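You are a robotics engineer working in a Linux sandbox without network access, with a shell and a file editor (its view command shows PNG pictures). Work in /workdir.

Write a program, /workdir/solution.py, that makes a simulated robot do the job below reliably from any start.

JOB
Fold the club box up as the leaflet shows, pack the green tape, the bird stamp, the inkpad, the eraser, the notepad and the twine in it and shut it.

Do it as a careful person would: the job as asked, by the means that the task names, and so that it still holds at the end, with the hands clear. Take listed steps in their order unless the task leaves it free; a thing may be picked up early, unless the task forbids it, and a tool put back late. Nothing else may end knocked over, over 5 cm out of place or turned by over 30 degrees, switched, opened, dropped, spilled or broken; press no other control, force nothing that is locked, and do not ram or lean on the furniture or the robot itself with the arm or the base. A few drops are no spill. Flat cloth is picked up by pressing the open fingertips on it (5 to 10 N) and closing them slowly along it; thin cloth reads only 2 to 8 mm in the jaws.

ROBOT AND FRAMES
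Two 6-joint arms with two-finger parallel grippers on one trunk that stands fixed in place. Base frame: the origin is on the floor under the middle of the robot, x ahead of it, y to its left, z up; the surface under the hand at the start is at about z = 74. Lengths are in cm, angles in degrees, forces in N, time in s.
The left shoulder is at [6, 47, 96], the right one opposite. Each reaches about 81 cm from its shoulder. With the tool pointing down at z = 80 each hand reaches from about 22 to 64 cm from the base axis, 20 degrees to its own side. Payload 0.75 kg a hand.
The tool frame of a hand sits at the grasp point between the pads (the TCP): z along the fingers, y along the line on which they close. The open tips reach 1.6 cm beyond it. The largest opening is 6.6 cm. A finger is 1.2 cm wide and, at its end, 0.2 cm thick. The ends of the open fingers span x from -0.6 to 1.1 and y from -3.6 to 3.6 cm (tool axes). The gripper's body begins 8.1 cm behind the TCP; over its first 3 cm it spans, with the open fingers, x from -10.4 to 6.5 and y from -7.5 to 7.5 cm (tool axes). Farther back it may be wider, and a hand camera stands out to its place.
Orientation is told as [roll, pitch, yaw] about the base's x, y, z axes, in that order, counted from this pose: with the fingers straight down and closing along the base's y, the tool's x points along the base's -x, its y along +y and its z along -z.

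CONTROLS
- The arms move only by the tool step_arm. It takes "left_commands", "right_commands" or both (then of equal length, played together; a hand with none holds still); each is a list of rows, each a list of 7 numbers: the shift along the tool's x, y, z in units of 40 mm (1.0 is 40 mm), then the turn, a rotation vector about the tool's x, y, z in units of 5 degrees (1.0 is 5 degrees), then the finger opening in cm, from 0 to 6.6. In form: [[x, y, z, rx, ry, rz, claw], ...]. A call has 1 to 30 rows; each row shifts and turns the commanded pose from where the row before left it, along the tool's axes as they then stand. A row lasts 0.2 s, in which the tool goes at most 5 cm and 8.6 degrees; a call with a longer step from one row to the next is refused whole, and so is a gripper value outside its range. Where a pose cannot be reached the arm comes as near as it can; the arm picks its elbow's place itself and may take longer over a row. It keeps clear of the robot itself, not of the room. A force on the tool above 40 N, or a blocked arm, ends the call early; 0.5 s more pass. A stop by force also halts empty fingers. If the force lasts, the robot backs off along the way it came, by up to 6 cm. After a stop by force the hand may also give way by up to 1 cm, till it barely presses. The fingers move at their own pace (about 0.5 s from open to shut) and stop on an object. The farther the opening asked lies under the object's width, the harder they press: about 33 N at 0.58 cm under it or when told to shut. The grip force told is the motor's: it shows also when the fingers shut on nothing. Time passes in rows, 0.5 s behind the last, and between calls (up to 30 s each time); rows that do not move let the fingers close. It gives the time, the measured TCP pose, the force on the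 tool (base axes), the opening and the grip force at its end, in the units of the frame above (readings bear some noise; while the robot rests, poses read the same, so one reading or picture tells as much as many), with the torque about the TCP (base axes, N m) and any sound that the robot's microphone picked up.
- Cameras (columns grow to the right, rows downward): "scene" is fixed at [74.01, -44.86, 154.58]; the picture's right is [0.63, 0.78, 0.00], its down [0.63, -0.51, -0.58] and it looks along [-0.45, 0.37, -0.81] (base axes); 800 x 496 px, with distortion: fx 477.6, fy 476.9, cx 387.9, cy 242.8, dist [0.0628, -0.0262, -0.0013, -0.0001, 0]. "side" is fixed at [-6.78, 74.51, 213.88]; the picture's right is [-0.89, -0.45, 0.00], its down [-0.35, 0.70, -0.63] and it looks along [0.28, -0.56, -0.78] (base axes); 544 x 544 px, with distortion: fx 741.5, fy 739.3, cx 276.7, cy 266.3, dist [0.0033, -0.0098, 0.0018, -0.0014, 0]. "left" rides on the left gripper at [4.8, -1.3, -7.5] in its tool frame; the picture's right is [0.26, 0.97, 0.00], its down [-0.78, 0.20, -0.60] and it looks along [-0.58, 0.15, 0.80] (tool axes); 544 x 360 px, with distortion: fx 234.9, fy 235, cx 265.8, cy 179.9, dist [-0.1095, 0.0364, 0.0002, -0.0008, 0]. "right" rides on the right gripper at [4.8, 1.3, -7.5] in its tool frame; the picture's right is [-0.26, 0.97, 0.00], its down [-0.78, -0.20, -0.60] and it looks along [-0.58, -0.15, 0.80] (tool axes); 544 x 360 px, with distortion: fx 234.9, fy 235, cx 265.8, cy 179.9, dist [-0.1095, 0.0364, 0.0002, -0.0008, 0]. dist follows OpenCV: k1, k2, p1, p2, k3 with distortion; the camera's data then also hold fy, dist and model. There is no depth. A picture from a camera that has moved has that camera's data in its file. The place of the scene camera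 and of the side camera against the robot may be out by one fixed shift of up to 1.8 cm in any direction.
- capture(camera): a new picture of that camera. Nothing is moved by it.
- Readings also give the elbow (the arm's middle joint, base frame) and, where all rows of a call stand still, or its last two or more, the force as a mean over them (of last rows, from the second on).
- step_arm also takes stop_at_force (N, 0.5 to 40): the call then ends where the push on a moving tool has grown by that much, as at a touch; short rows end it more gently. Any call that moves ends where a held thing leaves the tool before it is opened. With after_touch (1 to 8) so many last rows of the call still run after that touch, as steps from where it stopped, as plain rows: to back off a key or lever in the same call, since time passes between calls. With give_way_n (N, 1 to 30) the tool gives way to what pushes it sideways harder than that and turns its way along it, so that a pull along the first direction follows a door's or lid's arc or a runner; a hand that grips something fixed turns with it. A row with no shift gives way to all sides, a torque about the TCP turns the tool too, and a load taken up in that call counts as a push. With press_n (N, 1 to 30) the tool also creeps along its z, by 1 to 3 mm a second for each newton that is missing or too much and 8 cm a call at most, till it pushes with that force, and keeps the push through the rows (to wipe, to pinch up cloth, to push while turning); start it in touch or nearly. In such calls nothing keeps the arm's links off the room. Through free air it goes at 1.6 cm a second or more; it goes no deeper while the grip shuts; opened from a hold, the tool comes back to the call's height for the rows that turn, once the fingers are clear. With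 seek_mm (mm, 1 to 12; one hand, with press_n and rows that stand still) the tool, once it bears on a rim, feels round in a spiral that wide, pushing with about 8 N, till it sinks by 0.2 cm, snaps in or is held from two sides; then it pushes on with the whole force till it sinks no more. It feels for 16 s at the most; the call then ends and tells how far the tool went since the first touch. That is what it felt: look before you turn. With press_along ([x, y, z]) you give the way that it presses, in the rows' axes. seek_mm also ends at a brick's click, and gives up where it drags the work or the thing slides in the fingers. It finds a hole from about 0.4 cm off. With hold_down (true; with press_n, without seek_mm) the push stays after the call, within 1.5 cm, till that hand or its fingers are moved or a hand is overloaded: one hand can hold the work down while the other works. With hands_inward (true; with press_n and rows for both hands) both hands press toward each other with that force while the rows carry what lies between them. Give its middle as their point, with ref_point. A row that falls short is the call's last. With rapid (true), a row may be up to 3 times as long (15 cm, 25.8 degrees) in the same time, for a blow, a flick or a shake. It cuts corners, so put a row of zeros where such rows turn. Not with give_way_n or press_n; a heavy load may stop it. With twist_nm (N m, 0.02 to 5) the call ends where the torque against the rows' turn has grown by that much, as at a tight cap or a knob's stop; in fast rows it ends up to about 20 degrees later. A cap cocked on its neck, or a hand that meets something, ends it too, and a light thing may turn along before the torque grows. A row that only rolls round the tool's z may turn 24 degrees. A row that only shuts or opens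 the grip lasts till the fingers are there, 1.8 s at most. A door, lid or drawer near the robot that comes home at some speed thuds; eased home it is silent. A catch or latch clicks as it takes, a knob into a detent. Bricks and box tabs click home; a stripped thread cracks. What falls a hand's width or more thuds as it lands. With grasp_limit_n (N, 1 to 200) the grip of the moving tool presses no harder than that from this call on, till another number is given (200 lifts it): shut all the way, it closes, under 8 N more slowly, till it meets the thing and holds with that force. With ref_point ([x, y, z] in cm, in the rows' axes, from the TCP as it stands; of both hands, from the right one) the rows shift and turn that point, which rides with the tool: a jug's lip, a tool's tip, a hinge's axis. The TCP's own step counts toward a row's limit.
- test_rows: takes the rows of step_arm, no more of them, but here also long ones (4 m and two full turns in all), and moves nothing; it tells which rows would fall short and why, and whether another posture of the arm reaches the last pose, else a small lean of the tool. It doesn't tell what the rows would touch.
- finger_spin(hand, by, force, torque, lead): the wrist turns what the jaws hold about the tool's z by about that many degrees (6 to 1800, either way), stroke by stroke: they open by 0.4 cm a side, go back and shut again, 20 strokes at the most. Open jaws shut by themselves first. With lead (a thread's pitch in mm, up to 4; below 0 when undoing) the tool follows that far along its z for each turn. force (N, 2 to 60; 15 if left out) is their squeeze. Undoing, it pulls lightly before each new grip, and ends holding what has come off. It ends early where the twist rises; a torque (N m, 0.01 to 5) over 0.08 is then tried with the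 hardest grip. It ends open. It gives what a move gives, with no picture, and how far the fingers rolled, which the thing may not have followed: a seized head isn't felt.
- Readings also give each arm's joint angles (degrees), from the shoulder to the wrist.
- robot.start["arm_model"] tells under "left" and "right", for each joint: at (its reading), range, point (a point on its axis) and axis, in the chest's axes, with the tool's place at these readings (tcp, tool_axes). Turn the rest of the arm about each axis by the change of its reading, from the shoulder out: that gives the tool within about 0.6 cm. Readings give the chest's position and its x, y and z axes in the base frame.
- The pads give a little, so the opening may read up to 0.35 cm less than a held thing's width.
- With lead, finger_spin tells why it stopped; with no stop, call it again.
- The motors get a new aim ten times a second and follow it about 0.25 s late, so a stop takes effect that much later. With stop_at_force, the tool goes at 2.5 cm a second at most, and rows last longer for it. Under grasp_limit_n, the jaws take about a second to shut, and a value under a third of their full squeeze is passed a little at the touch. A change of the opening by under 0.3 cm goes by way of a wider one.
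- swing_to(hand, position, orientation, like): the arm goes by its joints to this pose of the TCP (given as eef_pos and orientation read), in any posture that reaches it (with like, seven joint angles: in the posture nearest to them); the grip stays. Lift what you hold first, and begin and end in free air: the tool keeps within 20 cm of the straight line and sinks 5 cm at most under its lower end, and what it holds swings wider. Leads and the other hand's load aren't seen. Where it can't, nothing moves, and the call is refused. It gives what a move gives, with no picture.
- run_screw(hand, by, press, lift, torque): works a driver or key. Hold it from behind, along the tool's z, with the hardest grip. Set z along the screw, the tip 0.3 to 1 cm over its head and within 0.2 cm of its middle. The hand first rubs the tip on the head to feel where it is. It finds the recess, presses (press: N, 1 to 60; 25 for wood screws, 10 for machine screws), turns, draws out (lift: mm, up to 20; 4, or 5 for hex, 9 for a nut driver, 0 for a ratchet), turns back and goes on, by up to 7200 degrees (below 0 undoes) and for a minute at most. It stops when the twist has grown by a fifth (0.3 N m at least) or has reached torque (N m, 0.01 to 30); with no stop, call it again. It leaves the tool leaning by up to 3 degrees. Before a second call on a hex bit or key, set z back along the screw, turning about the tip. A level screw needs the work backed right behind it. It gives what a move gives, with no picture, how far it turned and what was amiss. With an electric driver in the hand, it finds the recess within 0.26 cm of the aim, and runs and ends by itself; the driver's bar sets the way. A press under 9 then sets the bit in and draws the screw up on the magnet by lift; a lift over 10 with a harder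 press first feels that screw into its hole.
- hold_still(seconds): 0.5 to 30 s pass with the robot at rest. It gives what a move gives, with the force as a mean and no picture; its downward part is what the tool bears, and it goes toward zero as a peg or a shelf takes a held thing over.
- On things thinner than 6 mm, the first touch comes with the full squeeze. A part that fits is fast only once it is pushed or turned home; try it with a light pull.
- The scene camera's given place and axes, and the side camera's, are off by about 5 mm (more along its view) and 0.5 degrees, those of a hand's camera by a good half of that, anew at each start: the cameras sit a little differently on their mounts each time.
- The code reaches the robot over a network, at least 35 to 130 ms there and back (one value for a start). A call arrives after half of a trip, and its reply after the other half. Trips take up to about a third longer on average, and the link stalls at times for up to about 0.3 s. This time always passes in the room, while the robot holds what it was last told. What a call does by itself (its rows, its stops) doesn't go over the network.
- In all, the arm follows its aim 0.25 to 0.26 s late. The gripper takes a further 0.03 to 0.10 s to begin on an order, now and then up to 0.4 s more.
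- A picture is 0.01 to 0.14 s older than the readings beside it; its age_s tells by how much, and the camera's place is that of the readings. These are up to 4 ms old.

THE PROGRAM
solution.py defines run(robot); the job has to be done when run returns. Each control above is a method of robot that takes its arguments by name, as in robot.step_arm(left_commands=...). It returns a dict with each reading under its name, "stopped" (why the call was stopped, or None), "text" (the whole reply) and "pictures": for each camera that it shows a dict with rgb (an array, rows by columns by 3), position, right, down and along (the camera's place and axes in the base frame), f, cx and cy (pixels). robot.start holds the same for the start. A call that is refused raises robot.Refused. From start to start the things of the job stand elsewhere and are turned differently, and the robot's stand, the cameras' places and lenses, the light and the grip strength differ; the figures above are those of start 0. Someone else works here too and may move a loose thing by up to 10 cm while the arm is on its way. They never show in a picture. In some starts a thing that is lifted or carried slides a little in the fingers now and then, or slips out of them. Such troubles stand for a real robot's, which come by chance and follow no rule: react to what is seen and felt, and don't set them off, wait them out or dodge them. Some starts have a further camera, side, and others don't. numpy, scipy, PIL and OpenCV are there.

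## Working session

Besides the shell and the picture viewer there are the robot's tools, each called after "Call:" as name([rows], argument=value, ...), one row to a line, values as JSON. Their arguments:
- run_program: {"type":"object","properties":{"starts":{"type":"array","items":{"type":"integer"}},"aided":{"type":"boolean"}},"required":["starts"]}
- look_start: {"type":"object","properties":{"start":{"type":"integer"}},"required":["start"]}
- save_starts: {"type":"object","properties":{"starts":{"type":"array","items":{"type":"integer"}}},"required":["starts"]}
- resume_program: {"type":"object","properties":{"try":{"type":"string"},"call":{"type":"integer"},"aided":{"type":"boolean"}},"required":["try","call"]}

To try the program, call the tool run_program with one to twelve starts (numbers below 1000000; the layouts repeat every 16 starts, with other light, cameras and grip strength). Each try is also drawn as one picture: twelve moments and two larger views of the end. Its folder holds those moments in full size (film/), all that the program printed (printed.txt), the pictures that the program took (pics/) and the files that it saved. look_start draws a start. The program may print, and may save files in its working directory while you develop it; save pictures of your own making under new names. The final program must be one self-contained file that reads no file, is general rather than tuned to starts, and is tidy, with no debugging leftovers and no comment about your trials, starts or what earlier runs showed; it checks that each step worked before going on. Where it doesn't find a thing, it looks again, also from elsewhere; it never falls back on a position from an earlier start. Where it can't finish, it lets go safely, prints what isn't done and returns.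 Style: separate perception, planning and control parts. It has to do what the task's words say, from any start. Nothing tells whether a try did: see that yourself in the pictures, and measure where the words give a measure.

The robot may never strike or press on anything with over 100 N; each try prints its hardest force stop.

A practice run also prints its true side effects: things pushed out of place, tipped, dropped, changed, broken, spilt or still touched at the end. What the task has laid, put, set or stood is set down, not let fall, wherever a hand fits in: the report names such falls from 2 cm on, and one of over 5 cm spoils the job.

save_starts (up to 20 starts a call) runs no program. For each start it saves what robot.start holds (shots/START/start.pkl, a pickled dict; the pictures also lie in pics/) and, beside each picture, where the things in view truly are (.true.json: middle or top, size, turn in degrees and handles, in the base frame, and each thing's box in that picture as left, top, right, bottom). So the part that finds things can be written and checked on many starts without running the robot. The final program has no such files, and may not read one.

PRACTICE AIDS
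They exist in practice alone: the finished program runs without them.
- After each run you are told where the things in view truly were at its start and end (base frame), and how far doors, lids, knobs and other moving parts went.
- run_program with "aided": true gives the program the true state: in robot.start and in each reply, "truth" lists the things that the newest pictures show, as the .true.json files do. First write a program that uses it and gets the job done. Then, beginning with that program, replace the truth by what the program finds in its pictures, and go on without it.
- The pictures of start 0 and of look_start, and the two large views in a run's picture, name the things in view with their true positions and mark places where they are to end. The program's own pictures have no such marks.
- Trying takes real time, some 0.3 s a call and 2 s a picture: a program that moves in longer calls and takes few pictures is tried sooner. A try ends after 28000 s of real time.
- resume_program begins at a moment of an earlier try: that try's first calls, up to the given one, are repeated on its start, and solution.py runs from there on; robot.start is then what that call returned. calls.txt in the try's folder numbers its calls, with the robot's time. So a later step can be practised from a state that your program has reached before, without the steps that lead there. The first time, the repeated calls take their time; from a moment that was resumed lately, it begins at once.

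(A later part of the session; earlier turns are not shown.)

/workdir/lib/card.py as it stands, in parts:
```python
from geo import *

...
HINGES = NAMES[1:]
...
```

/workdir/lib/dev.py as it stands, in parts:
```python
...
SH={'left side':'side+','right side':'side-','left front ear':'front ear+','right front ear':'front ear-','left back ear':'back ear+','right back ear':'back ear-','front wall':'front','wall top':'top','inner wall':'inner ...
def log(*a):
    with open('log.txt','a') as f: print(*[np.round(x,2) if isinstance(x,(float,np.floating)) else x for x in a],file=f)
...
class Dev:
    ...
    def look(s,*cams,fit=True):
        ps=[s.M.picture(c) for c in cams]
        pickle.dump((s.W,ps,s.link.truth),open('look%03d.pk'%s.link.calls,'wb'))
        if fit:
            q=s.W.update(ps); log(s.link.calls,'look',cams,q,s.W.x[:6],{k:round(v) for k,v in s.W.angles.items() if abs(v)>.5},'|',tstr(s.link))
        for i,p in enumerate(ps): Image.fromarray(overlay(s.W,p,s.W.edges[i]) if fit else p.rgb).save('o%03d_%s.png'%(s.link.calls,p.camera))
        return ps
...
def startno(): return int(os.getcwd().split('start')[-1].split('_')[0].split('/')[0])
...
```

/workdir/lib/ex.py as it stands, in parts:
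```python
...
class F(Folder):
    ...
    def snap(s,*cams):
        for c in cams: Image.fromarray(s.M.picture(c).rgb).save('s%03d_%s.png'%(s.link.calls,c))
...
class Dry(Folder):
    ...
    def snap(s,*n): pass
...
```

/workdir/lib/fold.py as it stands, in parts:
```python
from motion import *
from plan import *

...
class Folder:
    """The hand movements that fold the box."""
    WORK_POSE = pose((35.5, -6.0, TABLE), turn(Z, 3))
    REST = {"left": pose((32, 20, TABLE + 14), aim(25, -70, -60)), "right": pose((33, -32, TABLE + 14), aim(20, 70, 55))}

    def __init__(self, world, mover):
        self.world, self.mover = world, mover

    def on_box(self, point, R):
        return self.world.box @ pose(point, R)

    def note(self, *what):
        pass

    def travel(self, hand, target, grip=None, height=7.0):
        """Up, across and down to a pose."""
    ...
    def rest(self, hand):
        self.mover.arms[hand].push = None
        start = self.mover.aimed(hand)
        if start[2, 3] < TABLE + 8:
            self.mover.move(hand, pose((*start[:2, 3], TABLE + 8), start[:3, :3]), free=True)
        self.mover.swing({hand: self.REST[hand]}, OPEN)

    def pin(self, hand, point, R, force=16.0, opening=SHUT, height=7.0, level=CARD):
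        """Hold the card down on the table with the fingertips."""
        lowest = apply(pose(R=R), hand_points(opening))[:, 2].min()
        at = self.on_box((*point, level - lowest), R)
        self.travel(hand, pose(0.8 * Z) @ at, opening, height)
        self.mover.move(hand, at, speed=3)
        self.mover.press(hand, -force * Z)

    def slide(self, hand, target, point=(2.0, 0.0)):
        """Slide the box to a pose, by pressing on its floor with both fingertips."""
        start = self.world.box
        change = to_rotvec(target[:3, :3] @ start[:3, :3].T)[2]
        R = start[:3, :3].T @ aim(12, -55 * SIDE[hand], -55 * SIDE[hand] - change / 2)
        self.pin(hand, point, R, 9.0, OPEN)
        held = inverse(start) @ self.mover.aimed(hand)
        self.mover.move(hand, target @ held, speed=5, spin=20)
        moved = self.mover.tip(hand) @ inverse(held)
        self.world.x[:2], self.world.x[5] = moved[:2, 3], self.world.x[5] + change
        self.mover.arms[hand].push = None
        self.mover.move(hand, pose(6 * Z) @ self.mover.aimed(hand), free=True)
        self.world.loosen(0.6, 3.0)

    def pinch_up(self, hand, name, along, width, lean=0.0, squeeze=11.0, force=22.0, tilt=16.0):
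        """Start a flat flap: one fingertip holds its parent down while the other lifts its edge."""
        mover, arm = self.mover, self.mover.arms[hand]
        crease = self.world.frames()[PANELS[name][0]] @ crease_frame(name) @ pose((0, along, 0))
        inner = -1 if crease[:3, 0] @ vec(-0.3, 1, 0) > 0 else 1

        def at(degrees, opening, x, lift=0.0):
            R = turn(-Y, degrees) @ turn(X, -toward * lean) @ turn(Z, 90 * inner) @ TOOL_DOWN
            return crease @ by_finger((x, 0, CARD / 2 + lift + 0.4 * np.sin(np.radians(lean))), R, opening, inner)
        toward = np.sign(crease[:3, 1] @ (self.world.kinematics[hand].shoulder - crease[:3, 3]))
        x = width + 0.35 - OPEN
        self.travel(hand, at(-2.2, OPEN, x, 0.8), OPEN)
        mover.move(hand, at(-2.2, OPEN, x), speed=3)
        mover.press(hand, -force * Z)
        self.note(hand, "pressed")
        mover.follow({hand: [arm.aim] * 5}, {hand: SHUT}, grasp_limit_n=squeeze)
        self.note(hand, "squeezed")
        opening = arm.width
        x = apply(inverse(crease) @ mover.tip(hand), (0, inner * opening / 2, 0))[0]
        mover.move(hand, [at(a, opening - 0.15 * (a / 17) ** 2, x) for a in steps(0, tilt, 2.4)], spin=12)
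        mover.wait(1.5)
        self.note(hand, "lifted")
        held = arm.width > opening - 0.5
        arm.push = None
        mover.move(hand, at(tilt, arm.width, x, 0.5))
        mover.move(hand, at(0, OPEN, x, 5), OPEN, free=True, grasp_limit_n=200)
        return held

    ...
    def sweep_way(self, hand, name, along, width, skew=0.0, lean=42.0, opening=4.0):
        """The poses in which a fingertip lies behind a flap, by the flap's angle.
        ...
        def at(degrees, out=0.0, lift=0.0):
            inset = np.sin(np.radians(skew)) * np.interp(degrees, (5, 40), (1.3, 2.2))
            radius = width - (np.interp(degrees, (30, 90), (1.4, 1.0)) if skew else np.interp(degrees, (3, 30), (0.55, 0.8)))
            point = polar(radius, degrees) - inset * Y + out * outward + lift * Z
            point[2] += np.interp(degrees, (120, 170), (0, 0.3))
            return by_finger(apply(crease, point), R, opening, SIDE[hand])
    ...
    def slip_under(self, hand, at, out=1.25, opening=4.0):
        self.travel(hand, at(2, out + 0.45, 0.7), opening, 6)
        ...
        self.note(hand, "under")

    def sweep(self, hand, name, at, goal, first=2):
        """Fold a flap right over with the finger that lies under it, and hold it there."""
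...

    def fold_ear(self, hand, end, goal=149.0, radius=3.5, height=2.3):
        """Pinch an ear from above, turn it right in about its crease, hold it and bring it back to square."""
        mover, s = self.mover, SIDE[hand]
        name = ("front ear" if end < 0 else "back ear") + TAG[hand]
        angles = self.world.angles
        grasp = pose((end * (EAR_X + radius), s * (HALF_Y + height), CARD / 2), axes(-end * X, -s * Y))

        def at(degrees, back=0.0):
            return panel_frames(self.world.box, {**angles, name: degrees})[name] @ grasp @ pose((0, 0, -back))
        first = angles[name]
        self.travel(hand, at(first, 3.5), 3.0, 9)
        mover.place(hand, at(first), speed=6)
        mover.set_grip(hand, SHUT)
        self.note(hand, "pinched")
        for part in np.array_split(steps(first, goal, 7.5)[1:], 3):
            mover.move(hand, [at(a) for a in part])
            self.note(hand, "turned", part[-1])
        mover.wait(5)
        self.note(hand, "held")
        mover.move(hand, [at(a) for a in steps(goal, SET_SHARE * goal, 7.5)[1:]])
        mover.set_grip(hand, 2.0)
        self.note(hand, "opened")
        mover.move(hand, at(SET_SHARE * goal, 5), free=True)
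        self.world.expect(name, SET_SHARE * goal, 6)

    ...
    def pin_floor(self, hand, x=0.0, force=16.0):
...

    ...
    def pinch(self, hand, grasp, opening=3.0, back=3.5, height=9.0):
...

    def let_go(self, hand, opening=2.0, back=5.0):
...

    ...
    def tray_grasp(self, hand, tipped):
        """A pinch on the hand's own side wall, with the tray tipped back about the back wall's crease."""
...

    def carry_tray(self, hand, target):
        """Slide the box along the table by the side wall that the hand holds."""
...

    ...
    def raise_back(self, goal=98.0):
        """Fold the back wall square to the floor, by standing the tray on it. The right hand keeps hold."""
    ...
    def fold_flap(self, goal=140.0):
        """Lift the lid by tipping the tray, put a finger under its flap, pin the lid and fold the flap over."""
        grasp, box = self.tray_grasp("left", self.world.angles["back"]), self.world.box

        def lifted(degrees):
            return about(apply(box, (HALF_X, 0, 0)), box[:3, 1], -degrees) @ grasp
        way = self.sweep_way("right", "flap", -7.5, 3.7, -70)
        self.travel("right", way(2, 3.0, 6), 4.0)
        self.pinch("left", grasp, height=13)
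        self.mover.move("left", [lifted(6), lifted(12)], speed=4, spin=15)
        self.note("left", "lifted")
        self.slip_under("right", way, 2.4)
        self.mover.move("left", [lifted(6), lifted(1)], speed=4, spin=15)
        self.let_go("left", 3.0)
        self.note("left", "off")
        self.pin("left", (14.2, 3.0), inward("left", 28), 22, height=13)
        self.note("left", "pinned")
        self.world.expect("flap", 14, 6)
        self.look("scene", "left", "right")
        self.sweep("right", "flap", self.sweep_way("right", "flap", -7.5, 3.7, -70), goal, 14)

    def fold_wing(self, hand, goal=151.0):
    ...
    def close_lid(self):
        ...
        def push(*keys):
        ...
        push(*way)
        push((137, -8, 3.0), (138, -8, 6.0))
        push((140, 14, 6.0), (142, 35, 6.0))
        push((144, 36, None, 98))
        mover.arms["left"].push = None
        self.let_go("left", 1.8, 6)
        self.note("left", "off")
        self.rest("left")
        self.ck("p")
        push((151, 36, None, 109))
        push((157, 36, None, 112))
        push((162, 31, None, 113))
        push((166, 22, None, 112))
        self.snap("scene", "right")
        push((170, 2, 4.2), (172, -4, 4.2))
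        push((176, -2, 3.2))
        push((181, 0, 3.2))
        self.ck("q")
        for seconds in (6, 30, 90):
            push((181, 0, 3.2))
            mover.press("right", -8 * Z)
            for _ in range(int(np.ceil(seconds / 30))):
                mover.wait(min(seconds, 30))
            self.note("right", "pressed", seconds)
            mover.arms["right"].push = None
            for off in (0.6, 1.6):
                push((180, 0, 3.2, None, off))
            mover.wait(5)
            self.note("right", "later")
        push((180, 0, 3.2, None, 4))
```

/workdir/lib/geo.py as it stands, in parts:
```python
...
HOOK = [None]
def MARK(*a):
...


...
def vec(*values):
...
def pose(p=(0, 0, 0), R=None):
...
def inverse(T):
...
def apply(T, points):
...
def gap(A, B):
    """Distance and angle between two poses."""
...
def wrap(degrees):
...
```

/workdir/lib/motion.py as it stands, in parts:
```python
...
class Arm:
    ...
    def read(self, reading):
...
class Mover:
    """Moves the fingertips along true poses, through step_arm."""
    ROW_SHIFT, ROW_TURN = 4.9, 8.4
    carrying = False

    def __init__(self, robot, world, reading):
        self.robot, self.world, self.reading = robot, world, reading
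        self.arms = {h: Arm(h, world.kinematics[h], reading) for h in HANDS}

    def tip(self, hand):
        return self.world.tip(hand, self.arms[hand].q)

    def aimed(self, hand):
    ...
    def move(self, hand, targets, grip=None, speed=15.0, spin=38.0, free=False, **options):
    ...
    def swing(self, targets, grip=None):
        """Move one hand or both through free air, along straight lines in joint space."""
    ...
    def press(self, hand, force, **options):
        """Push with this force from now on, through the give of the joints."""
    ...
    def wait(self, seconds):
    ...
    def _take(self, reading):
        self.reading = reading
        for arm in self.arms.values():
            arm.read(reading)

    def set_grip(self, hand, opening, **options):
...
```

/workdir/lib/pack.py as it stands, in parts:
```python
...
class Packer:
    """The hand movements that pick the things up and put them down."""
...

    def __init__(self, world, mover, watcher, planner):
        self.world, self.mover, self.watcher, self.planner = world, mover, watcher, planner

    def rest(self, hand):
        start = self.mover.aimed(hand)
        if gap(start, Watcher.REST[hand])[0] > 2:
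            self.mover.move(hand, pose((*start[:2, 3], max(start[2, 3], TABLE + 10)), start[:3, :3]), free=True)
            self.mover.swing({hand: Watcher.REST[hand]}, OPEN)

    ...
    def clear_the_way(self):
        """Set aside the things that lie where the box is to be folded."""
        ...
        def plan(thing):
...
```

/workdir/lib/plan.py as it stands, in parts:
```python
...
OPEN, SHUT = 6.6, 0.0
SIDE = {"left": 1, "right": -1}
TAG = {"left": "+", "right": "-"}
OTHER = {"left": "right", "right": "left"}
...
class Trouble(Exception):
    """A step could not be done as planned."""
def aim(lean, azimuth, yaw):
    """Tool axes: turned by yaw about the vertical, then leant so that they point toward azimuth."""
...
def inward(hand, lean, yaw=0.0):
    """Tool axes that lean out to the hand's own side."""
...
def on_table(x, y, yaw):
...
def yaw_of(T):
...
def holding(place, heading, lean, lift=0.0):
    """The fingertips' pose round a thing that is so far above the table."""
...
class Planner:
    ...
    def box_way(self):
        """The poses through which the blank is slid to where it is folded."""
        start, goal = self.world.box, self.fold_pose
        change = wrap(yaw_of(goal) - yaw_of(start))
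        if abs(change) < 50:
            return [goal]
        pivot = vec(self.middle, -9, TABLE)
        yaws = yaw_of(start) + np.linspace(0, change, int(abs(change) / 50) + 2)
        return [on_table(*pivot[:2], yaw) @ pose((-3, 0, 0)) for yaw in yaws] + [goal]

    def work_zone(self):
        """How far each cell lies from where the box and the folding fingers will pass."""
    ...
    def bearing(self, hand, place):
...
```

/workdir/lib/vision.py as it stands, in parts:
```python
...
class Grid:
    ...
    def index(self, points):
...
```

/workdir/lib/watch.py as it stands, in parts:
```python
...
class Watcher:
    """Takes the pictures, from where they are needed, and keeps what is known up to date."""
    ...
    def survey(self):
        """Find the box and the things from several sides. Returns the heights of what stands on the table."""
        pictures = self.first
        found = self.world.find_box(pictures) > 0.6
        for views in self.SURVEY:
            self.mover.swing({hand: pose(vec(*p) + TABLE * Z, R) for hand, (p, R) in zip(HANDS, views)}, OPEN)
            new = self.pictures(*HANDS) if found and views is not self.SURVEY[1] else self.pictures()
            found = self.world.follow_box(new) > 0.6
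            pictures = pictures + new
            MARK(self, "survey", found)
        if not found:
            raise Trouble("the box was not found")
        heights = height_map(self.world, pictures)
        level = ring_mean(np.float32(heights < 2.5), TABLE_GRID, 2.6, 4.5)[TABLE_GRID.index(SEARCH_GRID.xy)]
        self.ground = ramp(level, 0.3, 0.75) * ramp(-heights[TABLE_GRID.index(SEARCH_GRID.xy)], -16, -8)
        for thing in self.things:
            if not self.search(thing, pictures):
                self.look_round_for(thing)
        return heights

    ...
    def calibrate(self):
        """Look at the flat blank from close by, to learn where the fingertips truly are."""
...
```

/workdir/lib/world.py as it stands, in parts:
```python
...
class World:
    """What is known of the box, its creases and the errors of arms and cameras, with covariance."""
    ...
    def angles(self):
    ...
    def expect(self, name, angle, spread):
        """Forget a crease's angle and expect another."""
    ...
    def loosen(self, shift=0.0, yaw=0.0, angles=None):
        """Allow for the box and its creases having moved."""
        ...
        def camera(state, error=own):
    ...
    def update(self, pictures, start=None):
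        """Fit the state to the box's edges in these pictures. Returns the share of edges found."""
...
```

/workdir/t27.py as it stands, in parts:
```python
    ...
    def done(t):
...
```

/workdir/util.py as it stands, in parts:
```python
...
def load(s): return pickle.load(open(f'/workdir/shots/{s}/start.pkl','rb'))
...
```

```bash
cd /workdir && cp lib/fold.py old_fold.py && python3 - <<'E'
import re
s=open('lib/fold.py').read()
s=s.replace('from motion import *\nfrom plan import *','from pack import *')
s=s.replace('self.note(','MARK(self, ')
a=s.index('    WORK_POSE = '); b=s.index('    def on_box')
s=s[:a]+'''
    def __init__(self, world, mover, watcher, planner):
        self.world, self.mover, self.watcher, self.planner = world, mover, watcher, planner

'''+s[b:]
s=s.replace('''    def note(self, *what):
        pass

''','').replace('self.REST[hand]','Watcher.REST[hand]')
a=s.index('    def slide('); b=s.index('    def pinch_up')
s=s[:a]+'''    def slide(self, target):
        """Slide the box to a pose, by pressing on its floor with both fingertips."""
        world, mover, point = self.world, self.mover, vec(3, 0, 0)
        hand = "right" if world.box[1, 3] < 0 else "left"
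        change = wrap(yaw_of(target) - yaw_of(world.box))
        heading = self.planner.bearing(hand, apply(target, point)[:2]) - change / 2
        mover.swing({hand: holding(apply(world.box, point)[:2], heading, 12, 9)})
        self.watcher.look(cameras=(hand, "scene"))
        start = world.box
        self.pin(hand, point[:2], aim(12, *[heading - yaw_of(start)] * 2), 12.0, OPEN)
        held = inverse(start) @ mover.aimed(hand)
        mover.move(hand, target @ held, speed=6, spin=20)
        MARK(self, hand, "slid")
        moved = mover.tip(hand) @ inverse(held)
        world.put(on_table(*moved[:2, 3], yaw_of(moved)))
        world.loosen(0.8, 3.0 + 0.2 * abs(change))
        mover.arms[hand].push = None
        mover.move(hand, pose(9 * Z) @ mover.aimed(hand), free=True)
        self.watcher.look(cameras=(hand, OTHER[hand], "scene"))

'''+s[b:]
s=s.replace('''    def fold_ear(self, hand, end,''','''    def fold_side(self, hand, goal):
        name = "side" + TAG[hand]
        if self.world.angles[name] < 5.5:
            self.pinch_up(hand, name, 0, 4.53)
            self.world.expect(name, 8, 4)
            self.watcher.look(name, cameras=(hand,))
        if self.world.angles[name] > 4:
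            self.travel(hand, self.on_box((0, SIDE[hand] * 17, 7), inward(hand, 42)))
            self.pin_floor(OTHER[hand])
            way = self.sweep_way(hand, name, 0, 4.53)
            self.slip_under(hand, way)
            self.sweep(hand, name, way, goal)
            for ear in ("front ear", "back ear"):
                self.world.expect(ear + TAG[hand], -9, 5)

    def fold_ear(self, hand, end,''')
s=s.replace('''        first = angles[name]
        self.travel(hand, at(first, 3.5), 3.0, 9)''','''        first, other = angles[name], OTHER[hand]
        self.pin(other, (11.5 if end < 0 else -9.5, -5 * s), inward(other, 32 if end < 0 else 25), 10)
        self.travel(hand, at(first, 3.5), 3.0, 9)''')
s=s.replace('''        MARK(self, "right", "low")
''','''        MARK(self, "right", "low")
        self.rest("left")
        self.mover.set_grip("right", SHUT)
        self.mover.wait(1)
        MARK(self, "right", "shut")
        for name, angle in (("front", 89), ("top", 73), ("inner", 107)):
            self.world.expect(name, angle, 3)
        self.world.x[:2] += self.mover.tip("right")[:2, 3] - apply(self.world.box, (-5.33, along, 0))[:2] @ np.eye(2) if False else 0
        self.watcher.look(cameras=("left", "scene"), shift=0.9)

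    def latch(self):
        """With the right hand round the double wall, press on its top till the tabs click into the floor."""
        mover, R, clicks = self.mover, inward("left", 32, -25), self.mover.clicks
        mover.set_grip("right", 1.0)
        self.travel("left", self.on_box((-5.25, 6, 5.8), R), SHUT, 10)
        mover.move("left", self.on_box((-5.25, 6, 4.95), R), speed=2)
        for force in (10, 17, 24):
            if mover.clicks < clicks + 2:
                mover.press("left", -force * Z)
                MARK(self, "left", "press", force)
        mover.set_grip("right", 2.5)
        self.rest("left")
        mover.move("right", mover.aimed("right") @ pose((0, 0, -7)), free=True)
        for name, angle in (("front", 90), ("top", 81), ("inner", 99), ("side+", 89), ("side-", 89), ("front ear+", 90), ("front ear-", 90)):
            self.world.expect(name, angle, 3)
''').replace('''        self.world.x[:2] += self.mover.tip("right")[:2, 3] - apply(self.world.box, (-5.33, along, 0))[:2] @ np.eye(2) if False else 0
''','')
s=s.replace('self.look("scene", "left", "right")','self.watcher.look("flap", cameras=(*HANDS, "scene"))')
s=s.replace('''        self.ck("p")\n''','').replace('''        self.snap("scene", "right")\n''','')
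a=s.index('        self.ck("q")')
s=s[:a]+'''        push((180, 0, 3.2, None, 4))
'''
open('lib/fold.py','w').write(s)
s=open('lib/motion.py').read()
s=s.replace("    carrying = False\n","    carrying, clicks = False, 0\n").replace('''        self.reading = reading
        for arm''','''        self.reading = reading
        self.clicks += str(reading.get("heard")).count("click")
        for arm''')
open('lib/motion.py','w').write(s)
E
cat > lib/job.py <<'E'
from fold import *

# ---------------------------------------------------------------------------------------------
# The job
# ---------------------------------------------------------------------------------------------


class Job:
    """The leaflet's steps in their order, each checked in pictures and tried again if need be."""

    def __init__(self, robot):
        self.world = World(robot.start)
        self.mover = Mover(robot, self.world, robot.start)
        self.watcher = Watcher(self.world, self.mover, robot.start)

    def steps(self):
        return [("finding the box and the things", self.survey),
                ("laying the blank out", self.lay_out),
                ("folding the sides", self.fold_sides),
                ("folding the ears", self.fold_ears),
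                ("raising the front wall", self.raise_front),
                ("rolling the front wall over", self.roll_over),
                ("folding the back wall", self.fold_back),
                ("folding the lid's flap", self.fold_flap),
                ("folding the lid's wings", self.fold_wings),
                ("setting the box on its floor", self.set_down),
                ("packing the things", self.pack),
                ("shutting the lid", self.shut)]

    def angle(self, name):
        return self.world.angles[name]

    def is_at(self, goal, distance=1.0, angle=3.0):
        apart = gap(self.world.box, goal)
        return apart[0] < distance and apart[1] < angle

    def repeat(self, action, done, creases=(), tries=3):
        """Do something till the pictures show that it is done."""
        for attempt in range(tries):
            if done():
                return
            try:
                action(attempt)
            except Trouble as trouble:
                print(trouble)
                MARK(self, "trouble", trouble)
                self.folder.let_all_go()
            self.folder.rest_both()
            self.watcher.look(*creases)
        if not done():
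            raise Trouble("it did not come out right in " + str(tries) + " tries")

    def survey(self):
        self.planner = Planner(self.world, self.watcher.things, self.watcher.survey())
        self.packer = Packer(self.world, self.mover, self.watcher, self.planner)
        self.folder = Folder(self.world, self.mover, self.watcher, self.planner)
        self.folder.rest_both()

    def bring_to_place(self, distance, angle):
        for _ in range(8):
            self.packer.clear_the_way()
            if self.is_at(self.planner.fold_pose, distance, angle):
                return
            self.folder.slide(self.planner.box_way()[0])
        raise Trouble("the box could not be slid to where it is folded")

    def lay_out(self):
        self.bring_to_place(0.9, 3.5)
        self.watcher.calibrate()
        self.folder.rest_both()

    def fold_sides(self):
        for hand in ("right", "left"):
            name = "side" + TAG[hand]
            self.bring_to_place(1.6, 7)
            self.repeat(lambda attempt: self.folder.fold_side(hand, 143), lambda: self.angle(name) > 77, [name])

    def fold_ears(self):
        for hand, end in (("left", -1), ("right", -1), ("right", 1), ("left", 1)):
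            name = ("front ear" if end < 0 else "back ear") + TAG[hand]
            self.bring_to_place(1.6, 7)
            self.repeat(lambda attempt: self.folder.fold_ear(hand, end), lambda: self.angle(name) > 78, [name])

    def raise_front(self):
        self.bring_to_place(1.6, 7)
        self.repeat(lambda attempt: self.folder.raise_front(), lambda: self.angle("front") > 30 and self.angle("top") + self.angle("inner") > 22,
                    ["front", "top"])

    def roll_over(self):
        def roll(attempt):
            self.folder.roll_over()
            self.folder.latch()
        self.repeat(roll, lambda: self.mover.clicks >= 2, ["front", "inner"], 1)

    def fold_back(self):
        def fold(attempt):
            self.folder.pinch("right", self.folder.tray_grasp("right", 0))
            self.folder.carry_tray("right", self.planner.tip_pose)
            self.watcher.look(cameras=(*HANDS, "scene"))
            self.folder.raise_back()
            self.folder.let_go("right", 3.0)
        self.packer.clear_the_way()
        self.repeat(fold, lambda: self.angle("back") > 35, ["back"], 1)

    def fold_flap(self):
        self.repeat(lambda attempt: self.folder.fold_flap(), lambda: self.angle("flap") > 55, ["flap"], 2)

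    def fold_wings(self):
        for hand in ("right", "left"):
            name = "wing" + TAG[hand]
            self.repeat(lambda attempt: self.folder.fold_wing(hand), lambda: self.angle(name) > 83, [name], 2)

    def set_down(self):
        def down(attempt):
            self.folder.set_down("right")
            self.folder.carry_tray("right", self.planner.pack_pose)
            self.folder.let_go("right")
        self.repeat(down, lambda: self.world.lying == "floor", ["back"], 1)

    def pack(self):
        for thing in self.watcher.things:
            self.packer.pack(thing)

    def shut(self):
        self.repeat(lambda attempt: self.folder.close_lid(), lambda: self.angle("back") + self.angle("lid") > 172, ["lid", "back"], 1)
E
python3 - <<'E'
s=open('/workdir/lib/fold.py').read()
s=s.replace('''    def pin(self''','''    def rest_both(self):
        away = [hand for hand in HANDS if gap(self.mover.aimed(hand), Watcher.REST[hand])[0] > 2]
        for hand in sorted(away, key=lambda hand: -self.mover.aimed(hand)[2, 3]):
            self.rest(hand)

    def let_all_go(self):
        """Free the fingers from whatever they hold or press on."""
        for hand, arm in self.mover.arms.items():
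            arm.push, arm.aim = None, arm.q.copy()
            if self.mover.aimed(hand)[2, 3] < TABLE + 12:
                self.let_go(hand, min(OPEN, arm.width + 1.5))
        self.world.put(on_table(*self.world.box[:2, 3], yaw_of(self.world.box)))
        self.world.loosen(1.5, 6.0)

    def pin(self''')
open('/workdir/lib/fold.py','w').write(s)
s=open('/workdir/lib/plan.py').read()
s=s.replace('''        yaws = yaw_of(start) + np.linspace(0, change, int(abs(change) / 50) + 2)
''','''        yaws = yaw_of(start) + np.linspace(0, change, int(abs(change) / 50) + 2)
        if np.linalg.norm(apply(start, (3, 0, 0)) - pivot) < 2.5:
            yaws = yaws[1:]
''')
open('/workdir/lib/plan.py','w').write(s)
E
cat > lib/rig.py <<'E'
"""development harness for the whole job"""
from dev import *
from job import *
import geo, builtins
SHORT={'green tape':'tape','bird stamp':'stamp'}
def fmt(x):
    if isinstance(x,Transfer): g=x.grasp; return '%s h%.0f l%d w%.1f o%.1f -> %s h%.0f %s'%(g.hand[0],g.heading,g.lean,g.width,g.opening,np.round(x.place,1),x.heading,x.slot or '')
    if isinstance(x,np.ndarray): return str(np.round(x,1))
    if isinstance(x,(float,np.floating)): return '%.2f'%x if abs(x)<10 else '%.0f'%x
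    return str(SHORT.get(x,x) if isinstance(x,str) else x)
class TLink(Link):
    def __init__(s,robot,calls=0):
        super().__init__(robot,calls); s.T={t['name']:t for t in s.truth or []}
    def __getattr__(s,n):
        f=super().__getattr__(n)
        def g(**k):
            r=f(**k)
            for t in r.get('truth') or []: s.T[t['name']]=t
            return r
        return g
Mover.__getstate__=lambda s:{k:v for k,v in s.__dict__.items() if k not in('robot','reading')}
Watcher.__getstate__=lambda s:{k:v for k,v in s.__dict__.items() if k not in('first',)}
class Rig:
    def __init__(s,robot,resume=None,keep=True):
        s.keep=keep; s.last={}
        geo.HOOK[0]=s.mark; builtins.print_=print
        if resume:
            s.job,calls,T=pickle.load(open(ckfile(resume),'rb')); s.link=TLink(robot,calls); s.link.T={**T,**s.link.T}; s.job.mover.robot=s.link; s.job.mover.reading=robot.start
        else: s.link=TLink(robot); s.job=Job(s.link)
        s.W,s.M=s.job.world,s.job.mover
        old=s.job.watcher.pictures
        def pictures(*c):
            s.pics=old(*c); s.prior=pickle.dumps(s.W); return s.pics
        s.pictures=pictures; s.job.watcher.pictures=pictures
    def ck(s,name):
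        del s.job.watcher.pictures; pickle.dump((s.job,s.link.calls,s.link.T),open(name+'.ck','wb')); s.job.watcher.pictures=s.pictures
        log('CK',name,s.link.calls,'t=%.0f'%s.link.last.get('time_s',0))
    def tang(s): return {SH[n[9:]]:t['now'] for n,t in s.link.T.items() if 'now' in t and n[9:] in SH}
    def mark(s,who,tag,*a):
        W=s.W; t=s.link.T.get('club box'); A=s.tang(); n=s.link.calls
        if tag in('look','survey'):
            d=[]
            if t and not t.get('tilt',0)>3: d=np.round([W.x[0]-t['centre'][0],W.x[1]-t['centre'][1],wrap(W.x[5]-t['yaw']-90)],1)
            log(n,tag,''.join(p.camera[:2] for p in s.pics),fmt(a[0]),fmt(W.x[[0,1,5]]),'err',d,' '.join('%s:%.0f/%.0f'%(k,W.angles[k],A.get(k,-99)) for k in HINGES if (len(a)>1 and k in a[1]) or abs(W.angles[k]-A.get(k,W.angles[k]))>5))
            if s.keep: pickle.dump((s.prior,s.pics,a[1:],s.link.T),open('look%03d.pk'%n,'wb'))
        elif tag in HANDS:
            arm=s.M.arms[tag]; Bi=inverse(W.box); new={k:v for k,v in A.items() if abs(v-s.last.get(k,0))>2.5}; s.last.update(new)
            log(n,*map(fmt,a),tag[0],np.round((Bi@s.M.tip(tag))[:3,3],1),'F',(Bi[:3,:3]@arm.force).round().astype(int),'w',arm.width,'|',t and '%s %s %s'%(t['centre'][:2],t['yaw']+90,t['tilt'] or ''),' '.join('%s=%.0f'%kv for kv in new.items()))
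        else:
            tr=s.link.T.get(a[0]) if a and isinstance(a[0],str) else None
            log(n,tag,*map(fmt,a),*(['|',tr['centre'],tr.get('yaw'),tr.get('tilt') or ''] if tr and tag!='plan' else []))
    def run(s,first,last):
        steps=s.job.steps()
        for i in range(first,last+1):
            steps[i][1](); s.ck('s%d'%i)
def ckfile(resume):
    import glob
    run,name=resume.split('/'); return '/workdir/runs/%s_start%d/%s.ck'%(run,startno(),name)
E
cat > solution.py <<'E'
import sys; sys.path[:0]=['/workdir/lib','/workdir']
from rig import *
@guard
def run(robot):
    Rig(robot).run(0,2)
E
sed -i 's/^from geo import \*/from geo import */' lib/card.py; python3 -c "
import sys; sys.path[:0]=['lib']
import rig"
```

```text
(no output)
```

Call:
run_program(starts=[1,5], aided=true)

```text
start 1: the program ran to its end; ended at 257 s after 220 calls; force stops 0; side effects: none; picture: runs/050_start1/film.png
truly, at the start (base frame, cm): club box middle [39.4, -15.0, 74.1], turned -106.0 degrees; green tape middle [27.2, 18.0, 74.9], turned -89.0 degrees; club box inside top [39.6, -15.1, 74.3], turned -106.0 degrees; bird stamp middle [42.1, -39.7, 75.0], turned -136.0 degrees; inkpad middle [56.8, -36.7, 74.9], turned -69.0 degrees; eraser middle [53.7, -2.2, 74.8], turned -85.0 degrees; notepad middle [39.2, 13.6, 74.8], turned 123.0 degrees; twine middle [50.1, -42.9, 75.0], turned 4.0 degrees; club box left front ear middle [34.8, -1.8, 74.1], turned to -0.0 degrees (shut 90.0, open 0.0); club box left side middle [42.6, -4.1, 74.1], turned to 0.0 degrees (shut 90.0, open 0.0); club box front wall middle [31.8, -12.8, 74.1], turned to -0.0 degrees (shut 90.0, open 0.0); club box wall top middle [29.3, -12.1, 74.1], turned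 to -0.0 degrees (shut 90.0, open 0.0); club box inner wall middle [26.9, -11.3, 74.1], turned to -0.0 degrees (shut 90.0, open 0.0); club box left back ear middle [50.2, -6.3, 74.1], turned to 0.0 degrees (shut 90.0, open 0.0); club box right back ear middle [43.8, -28.2, 74.1], turned to 0.0 degrees (shut 90.0, open 0.0); club box right side middle [36.2, -26.0, 74.1], turned to 0.0 degrees (shut 90.0, open 0.0)
truly, at the end (base frame, cm): club box middle [35.8, -6.6, 74.1], turned -102.0 degrees; green tape middle [27.2, 18.0, 74.9], turned -89.0 degrees; club box inside top [36.0, -6.7, 74.3], turned -102.0 degrees; bird stamp middle [42.1, -39.7, 75.0], turned -136.0 degrees; inkpad middle [56.8, -36.7, 74.9], turned -69.0 degrees; eraser middle [54.5, 18.9, 74.8], turned 32.0 degrees; notepad middle [41.1, 19.3, 74.8], turned 125.0 degrees; twine middle [50.1, -42.9, 75.0], turned 4.0 degrees; club box back wall middle [43.6, -8.2, 74.2], turned to 0.0 degrees (shut 90.0, open 0.0); club box left side middle [38.1, 4.6, 74.2], turned to 0.3 degrees (shut 90.0, open 0.0); club box front wall middle [28.1, -5.0, 74.2], turned to 0.0 degrees (shut 90.0, open 0.0); purple bead middle [34.9, 26.3, 76.1], turned -90.0 degrees; club box left back ear middle [45.8, 3.0, 74.2], turned to 0.4 degrees (shut 90.0, open 0.0); club box lid middle [50.9, -9.7, 74.2], turned to -0.0 degrees (shut 90.0, open 0.0); club box right side middle [33.6, -17.8, 74.2], turned to 0.3 degrees (shut 90.0, open 0.0); club box right back ear middle [41.3, -19.4, 74.2], turned to 0.3 degrees (shut 90.0, open 0.0)
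truly, parts that move: club box left front ear turns from 90 (shut) to 0 (open) degrees: -0 at the start, -0 to -0 on the way, 0 at the end; club box left side turns from 90 (shut) to 0 (open) degrees: 0 at the start, 0 to 0.3 on the way, 0.3 at the end; club box front wall turns from 90 (shut) to 0 (open) degrees: -0 at the start, -0 to 0.1 on the way, 0 at the end; club box wall top turns from 90 (shut) to 0 (open) degrees: -0 at the start, -0 to -0 on the way, 0 at the end; club box inner wall turns from 90 (shut) to 0 (open) degrees: -0 at the start, -0 to -0 on the way, -0 at the end; club box left back ear turns from 90 (shut) to 0 (open) degrees: 0 at the start, 0 to 0.4 on the way, 0.4 at the end; club box right back ear turns from 90 (shut) to 0 (open) degrees: 0 at the start, 0 to 0.3 on the way, 0.3 at the end; club box right side turns from 90 (shut) to 0 (open) degrees: 0 at the start, 0 to 0.3 on the way, 0.3 at the end
the notepad was missed
the left hand cannot reach [54.1  7.1 76. ]
the left hand cannot reach [54.   7.1 76. ]
the left hand cannot reach [53.8  7.1 76. ]
the left hand cannot reach [53.8  7.1 76. ]
the left hand cannot reach [53.7  6.9 76. ]

start 5: the program ran to its end; ended at 177 s after 151 calls; force stops 0; side effects: none; picture: runs/050_start5/film.png
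truly, at the start (base frame, cm): club box middle [34.8, -8.9, 74.1], turned -97.0 degrees; green tape middle [51.4, 9.8, 74.9], turned 176.0 degrees; club box inside top [34.9, -8.9, 74.3], turned -97.0 degrees; bird stamp middle [48.2, -32.4, 75.0], turned -174.0 degrees; inkpad middle [33.7, -33.4, 74.9], turned -136.0 degrees; eraser middle [32.4, 21.2, 74.8], turned -60.0 degrees; notepad middle [61.3, 8.1, 74.8], turned -108.0 degrees; twine middle [30.8, -27.5, 75.0], turned -108.0 degrees; club box left side middle [36.1, 2.4, 74.1], turned to 0.0 degrees (shut 90.0, open 0.0); club box left front ear middle [28.0, 3.4, 74.1], turned to -0.0 degrees (shut 90.0, open 0.0); club box right back ear middle [41.2, -21.2, 74.1], turned to 0.0 degrees (shut 90.0, open 0.0); club box left back ear middle [43.9, 1.5, 74.1], turned to 0.0 degrees (shut 90.0, open 0.0); club box right lid wing middle [49.0, -21.0, 74.1], turned to 0.0 degrees (shut 90.0, open 0.0); club box right side middle [33.4, -20.3, 74.1], turned to 0.0 degrees (shut 90.0, open 0.0); club box front wall middle [26.9, -8.0, 74.1], turned to -0.0 degrees (shut 90.0, open 0.0); club box wall top middle [24.3, -7.7, 74.1], turned to -0.0 degrees (shut 90.0, open 0.0)
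truly, at the end (base frame, cm): club box middle [36.6, -6.2, 74.1], turned -91.0 degrees; green tape middle [54.3, 17.8, 74.9], turned -170.0 degrees; club box inside top [36.7, -6.2, 74.3], turned -91.0 degrees; bird stamp middle [48.2, -32.4, 75.0], turned -174.0 degrees; inkpad middle [33.7, -33.4, 74.9], turned -136.0 degrees; eraser middle [32.4, 21.2, 74.8], turned -60.0 degrees; notepad middle [61.3, 8.1, 74.8], turned -108.0 degrees; club box back wall middle [44.5, -6.3, 74.2], turned to 0.0 degrees (shut 90.0, open 0.0); club box front wall middle [28.6, -6.1, 74.1], turned to -0.0 degrees (shut 90.0, open 0.0); club box left side middle [36.7, 5.2, 74.2], turned to 0.3 degrees (shut 90.0, open 0.0); club box left back ear middle [44.6, 5.1, 74.2], turned to 0.3 degrees (shut 90.0, open 0.0); club box right side middle [36.4, -17.6, 74.2], turned to 0.4 degrees (shut 90.0, open 0.0); club box lid middle [51.9, -6.4, 74.2], turned to -0.0 degrees (shut 90.0, open 0.0); club box right back ear middle [44.2, -17.7, 74.2], turned to 0.5 degrees (shut 90.0, open 0.0); club box wall top middle [26.0, -6.0, 74.1], turned to 0.0 degrees (shut 90.0, open 0.0); purple bead middle [34.9, 31.3, 76.1], turned -90.0 degrees
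truly, parts that move: club box left side turns from 90 (shut) to 0 (open) degrees: 0 at the start, 0 to 0.3 on the way, 0.3 at the end; club box left front ear turns from 90 (shut) to 0 (open) degrees: -0 at the start, -0 to -0 on the way, -0 at the end; club box right back ear turns from 90 (shut) to 0 (open) degrees: 0 at the start, 0 to 0.5 on the way, 0.5 at the end; club box left back ear turns from 90 (shut) to 0 (open) degrees: 0 at the start, 0 to 0.3 on the way, 0.3 at the end; club box right lid wing turns from 90 (shut) to 0 (open) degrees: 0 at the start, 0 to 0 on the way, 0 at the end; club box right side turns from 90 (shut) to 0 (open) degrees: 0 at the start, 0 to 0.5 on the way, 0.4 at the end; club box front wall turns from 90 (shut) to 0 (open) degrees: -0 at the start, -0 to -0 on the way, -0 at the end; club box wall top turns from 90 (shut) to 0 (open) degrees: -0 at the start, -0 to -0 on the way, 0 at the end
```

```bash
cd /workdir; cut -c1-160 runs/050_start1/log.txt; echo; cut -c1-160 runs/050_start5/log.txt | grep -v search | head -34
```

```text
3 survey leri True [ 39.7 -14.5 -16.3] err [ 0.3  0.5 -0.3] 
8 survey leriscsi True [ 39.7 -14.6 -16.2] err [ 0.3  0.4 -0.2] 
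11 survey leri True [ 39.9 -14.6 -16.1] err [ 0.5  0.4 -0.1] 
14 survey leri True [ 39.8 -14.8 -16.2] err [ 0.4  0.2 -0.2] 
14 search tape [27.7 18.2] 0.82 | [27.2, 18.0, 74.9] -89.0 
14 search stamp [ 42.6 -39.4] 0.81 | [42.1, -39.7, 75.0] -136.0 
14 search inkpad [ 56.6 -35.9] 0.92 | [56.8, -36.7, 74.9] -69.0 
14 search eraser [53.6 -2.6] 0.89 | [53.7, -2.2, 74.8] -85.0 
14 search notepad [39.  14.2] 0.48 | [39.2, 13.6, 74.8] 123.0 
14 search twine [ 50.6 -42.5] 0.77 | [50.1, -42.9, 75.0] 4.0 
CK s0 16 t=32
16 plan notepad l h-45 l12 w4.0 o6.4 -> [53. 21.] h-29 
19 locate notepad [39.7 13.8] 34 0.97 0.96 | [39.2, 13.6, 74.8] 123.0 
19 plan notepad l h-56 l12 w4.0 o6.4 -> [53. 21.] h-29 
22 gripped notepad 0.00 | [41.1, 19.3, 74.8] 125.0 
26 locate notepad [41.6 19.5] 36 0.81 0.96 | [41.1, 19.3, 74.8] 125.0 
26 plan eraser l h-45 l34 w2.2 o4.6 -> [54. 19.] h30 
30 locate eraser [53.8 -1.5] 96 0.94 0.88 | [53.7, -2.2, 74.8] -85.0 
30 plan eraser l h-84 l48 w2.2 o4.6 -> [54. 19.] h30 
32 locate eraser [54.1 -1.4] 96 0.77 0.89 | [53.7, -2.2, 74.8] -85.0 
32 plan eraser l h-84 l48 w2.2 o4.6 -> [54. 19.] h30 
37 gripped eraser 2.08 | [53.5, -2.2, 74.8] -85.0 
41 locate eraser [54.1 -1.5] 96 0.76 0.92 | [53.5, -2.2, 74.8] -85.0 
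41 plan eraser l h-84 l48 w2.2 o4.6 -> [54. 19.] h30 
43 locate eraser [53.9 -1.3] 94 0.78 0.92 | [53.5, -2.2, 74.8] -85.0 
43 plan eraser l h-86 l48 w2.2 o4.6 -> [54. 19.] h30 
48 gripped eraser 2.08 | [53.3, -2.3, 74.9] -86.0 1
52 locate eraser [53.8 -1.6] 94 0.77 0.91 | [53.3, -2.4, 74.8] -86.0 
52 plan eraser l h-74 l42 w2.2 o5.1 -> [54. 19.] h30 
54 locate eraser [53.6 -1.4] 96 0.83 0.91 | [53.3, -2.4, 74.8] -86.0 
54 plan eraser l h-84 l48 w2.2 o4.6 -> [54. 19.] h30 
59 gripped eraser 2.08 | [53.1, -2.4, 74.8] -84.0 
63 locate eraser [53.7 -1.7] 96 0.76 0.93 | [53.1, -2.4, 74.8] -84.0 
63 plan eraser l h-84 l48 w2.2 o4.6 -> [54. 19.] h30 
65 locate eraser [53.7 -1.4] 96 0.76 0.92 | [53.1, -2.4, 74.8] -84.0 
65 plan eraser l h-84 l48 w2.2 o4.6 -> [54. 19.] h30 
69 gripped eraser 2.08 | [53.1, -2.5, 74.8] -84.0 
73 locate eraser [53.6 -1.7] 96 0.72 0.93 | [53.1, -2.5, 74.8] -84.0 
73 plan eraser l h-84 l48 w2.2 o4.6 -> [54. 19.] h30 
75 locate eraser [53.5 -1.7] 96 0.76 0.93 | [53.1, -2.5, 74.8] -84.0 
75 plan eraser l h-84 l48 w2.2 o4.6 -> [54. 19.] h30 
80 gripped eraser 2.08 | [53.0, -2.5, 74.9] -82.0 
84 locate eraser [53.5 -1.7] 98 0.74 0.94 | [53.0, -2.5, 74.8] -82.0 
84 plan eraser l h-82 l48 w2.2 o4.6 -> [54. 19.] h30 
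86 locate eraser [53.3 -1.4] 98 0.77 0.88 | [53.0, -2.5, 74.8] -82.0 
86 plan eraser l h-82 l42 w2.2 o4.6 -> [54. 19.] h30 
91 gripped eraser 2.08 | [52.9, -2.4, 74.9] -81.0 
96 down eraser 2.08 | [54.4, 19.0, 75.2] 31.0 
100 locate eraser [54.7 19.2] 32 0.88 0.94 | [54.5, 18.9, 74.8] 32.0 
105 look risc 0.85 [ 40.  -14.8 -16.1] err [ 0.6  0.2 -0.1] 
111 slid r [-1.6  7.8  0.4] F [  1 -13  19] w 6.52 | [36.6, -7.4] -14.0  
115 look rilesc 0.84 [ 36.7  -7.1 -13.4] err [0.4 0.2 0.6] 
120 look risc 0.84 [ 36.8  -7.  -13.4] err [0.5 0.3 0.6] 
126 slid r [3.2 1.7 0.4] F [ -2 -13  14] w 6.56 | [36.2, -7.0] -13.0  
130 look rilesc 0.85 [ 36.4  -6.5 -13.1] err [ 0.4  0.3 -0.1] 
135 look risc 0.84 [ 36.5  -6.5 -12.9] err [0.5 0.3 0.1] 
141 slid r [3.3 0.9 0.3] F [-3 -9 14] w 6.56 | [36.0, -6.8] -13.0  
145 look rilesc 0.84 [ 36.4  -6.5 -12.8] err [0.4 0.3 0.2] 
150 look risc 0.84 [ 36.5  -6.4 -12.6] err [0.5 0.4 0.4] 
156 slid r [3.2 1.1 0.3] F [ -4 -13  18] w 6.56 | [36.2, -6.6] -13.0  
160 look rilesc 0.85 [ 36.6  -6.3 -12.5] err [0.4 0.3 0.5] 
165 look risc 0.85 [ 36.6  -6.1 -12.3] err [0.4 0.5 0.7] 
171 slid r [3.  0.7 0.3] F [ -3 -10  17] w 6.56 | [36.3, -6.5] -12.0  
175 look rilesc 0.84 [ 36.6  -6.2 -11.8] err [0.4 0.3 0.2] 
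180 look risc 0.83 [ 36.7  -6.2 -11.7] err [0.5 0.3 0.3] 
186 slid r [3.4 0.6 0.3] F [ 1 -6 13] w 6.56 | [36.3, -6.5] -12.0  
190 look rilesc 0.84 [ 36.6  -6.2 -11.7] err [0.4 0.3 0.3] 
195 look risc 0.84 [ 36.6  -6.1 -11.6] err [0.4 0.4 0.4] 
201 slid r [3.  0.6 0.3] F [ 0 -3 12] w 6.56 | [36.1, -6.6] -12.0  
205 look rilesc 0.84 [ 36.2  -6.3 -11.4] err [0.3 0.3 0.6] 
210 look risc 0.84 [ 36.3  -6.2 -11.3] err [0.4 0.4 0.7] 
216 slid r [3.4 0.9 0.3] F [-3 -8 15] w 6.6 | [35.9, -6.6] -12.0  
220 look rilesc 0.84 [ 36.2  -6.3 -11.4] err [0.4 0.3 0.6] 
ERR [('run', 69), ('run', 5), ('run', 55), ('lay_out', 68), ('bring_to_place', 65)] plan.Trouble: the box could not be slid to where it is folded

3 survey leri True [35.2 -8.9 -6.8] err [0.4 0.  0.2] 
8 survey leriscsi True [34.9 -8.9 -6.7] err [ 0.1 -0.   0.3] 
11 survey leri True [34.8 -8.9 -6.7] err [ 0.  -0.   0.3] 
14 survey leri True [34.7 -9.  -6.7] err [-0.1 -0.1  0.3] 
CK s0 16 t=33
16 plan tape l h-45 l12 w3.6 o6.0 -> [54. 18.] h-31 
19 locate tape [51.3  9.9] 0 0.71 0.96 | [51.4, 9.8, 74.9] 176.0 
19 plan tape l h-45 l12 w3.6 o6.0 -> [54. 18.] h-31 
24 gripped tape 3.45 | [51.4, 9.6, 75.2] 177.0 
27 down tape 3.45 | [54.2, 17.9, 75.6] -170.0 1
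31 locate tape [54.3 17.9] 0 0.71 0.97 | [54.3, 17.8, 74.9] -170.0 
36 look risc 0.79 [34.8 -9.  -6.7] err [ 0.  -0.1  0.3] 
42 slid r [4.2 3.3 0.3] F [ -6 -12  19] w 6.6 | [36.5, -6.2] -1.0  
46 look rilesc 0.86 [36.5 -6.  -1.3] err [ 0.   0.1 -0.3] 
51 look risc 0.80 [36.5 -6.1 -1.3] err [ 0.   0.  -0.3] 
57 slid r [ 3.  -0.2  0.3] F [ -9 -10  18] w 6.6 | [36.5, -6.1] -1.0  
61 look rilesc 0.86 [36.5 -6.  -1.2] err [ 0.   0.1 -0.2] 
66 look risc 0.80 [36.5 -6.  -1.1] err [ 0.   0.1 -0.1] 
72 slid r [ 3.  -0.   0.3] F [-6 -7 15] w 6.6 | [36.5, -6.1] -1.0  
76 look rilesc 0.85 [36.5 -6.  -1.1] err [ 0.   0.2 -0.1] 
81 look risc 0.80 [36.5 -6.  -1.1] err [-0.   0.2 -0.1] 
87 slid r [3.2 0.2 0.3] F [-6 -7 17] w 6.6 | [36.5, -6.1] -1.0  
91 look rilesc 0.87 [36.6 -6.  -1.1] err [ 0.1  0.1 -0.1] 
96 look risc 0.80 [36.6 -6.  -1.1] err [ 0.1  0.1 -0.1] 
102 slid r [ 2.9 -0.   0.3] F [-7 -9 18] w 6.6 | [36.5, -6.1] -1.0  
106 look rilesc 0.85 [36.6 -6.  -1.1] err [ 0.1  0.2 -0.1] 
111 look risc 0.81 [36.5 -6.  -1.1] err [ 0.   0.2 -0.1] 
117 slid r [ 2.9 -0.1  0.3] F [-9 -8 19] w 6.6 | [36.6, -6.1] -1.0  
121 look rilesc 0.85 [36.6 -5.9 -0.9] err [0.  0.2 0.1] 
126 look risc 0.81 [36.6 -5.9 -0.9] err [0.  0.2 0.1] 
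132 slid r [ 2.9 -0.1  0.3] F [ 2  3 18] w 6.6 | [36.6, -6.1] -1.0  
136 look rilesc 0.84 [36.6 -6.  -0.9] err [-0.   0.2  0.1] 
141 look risc 0.80 [36.6 -6.  -0.9] err [-0.   0.2  0.1] 
147 slid r [2.9 0.2 0.3] F [-7 -9 20] w 6.6 | [36.6, -6.2] -1.0  
```

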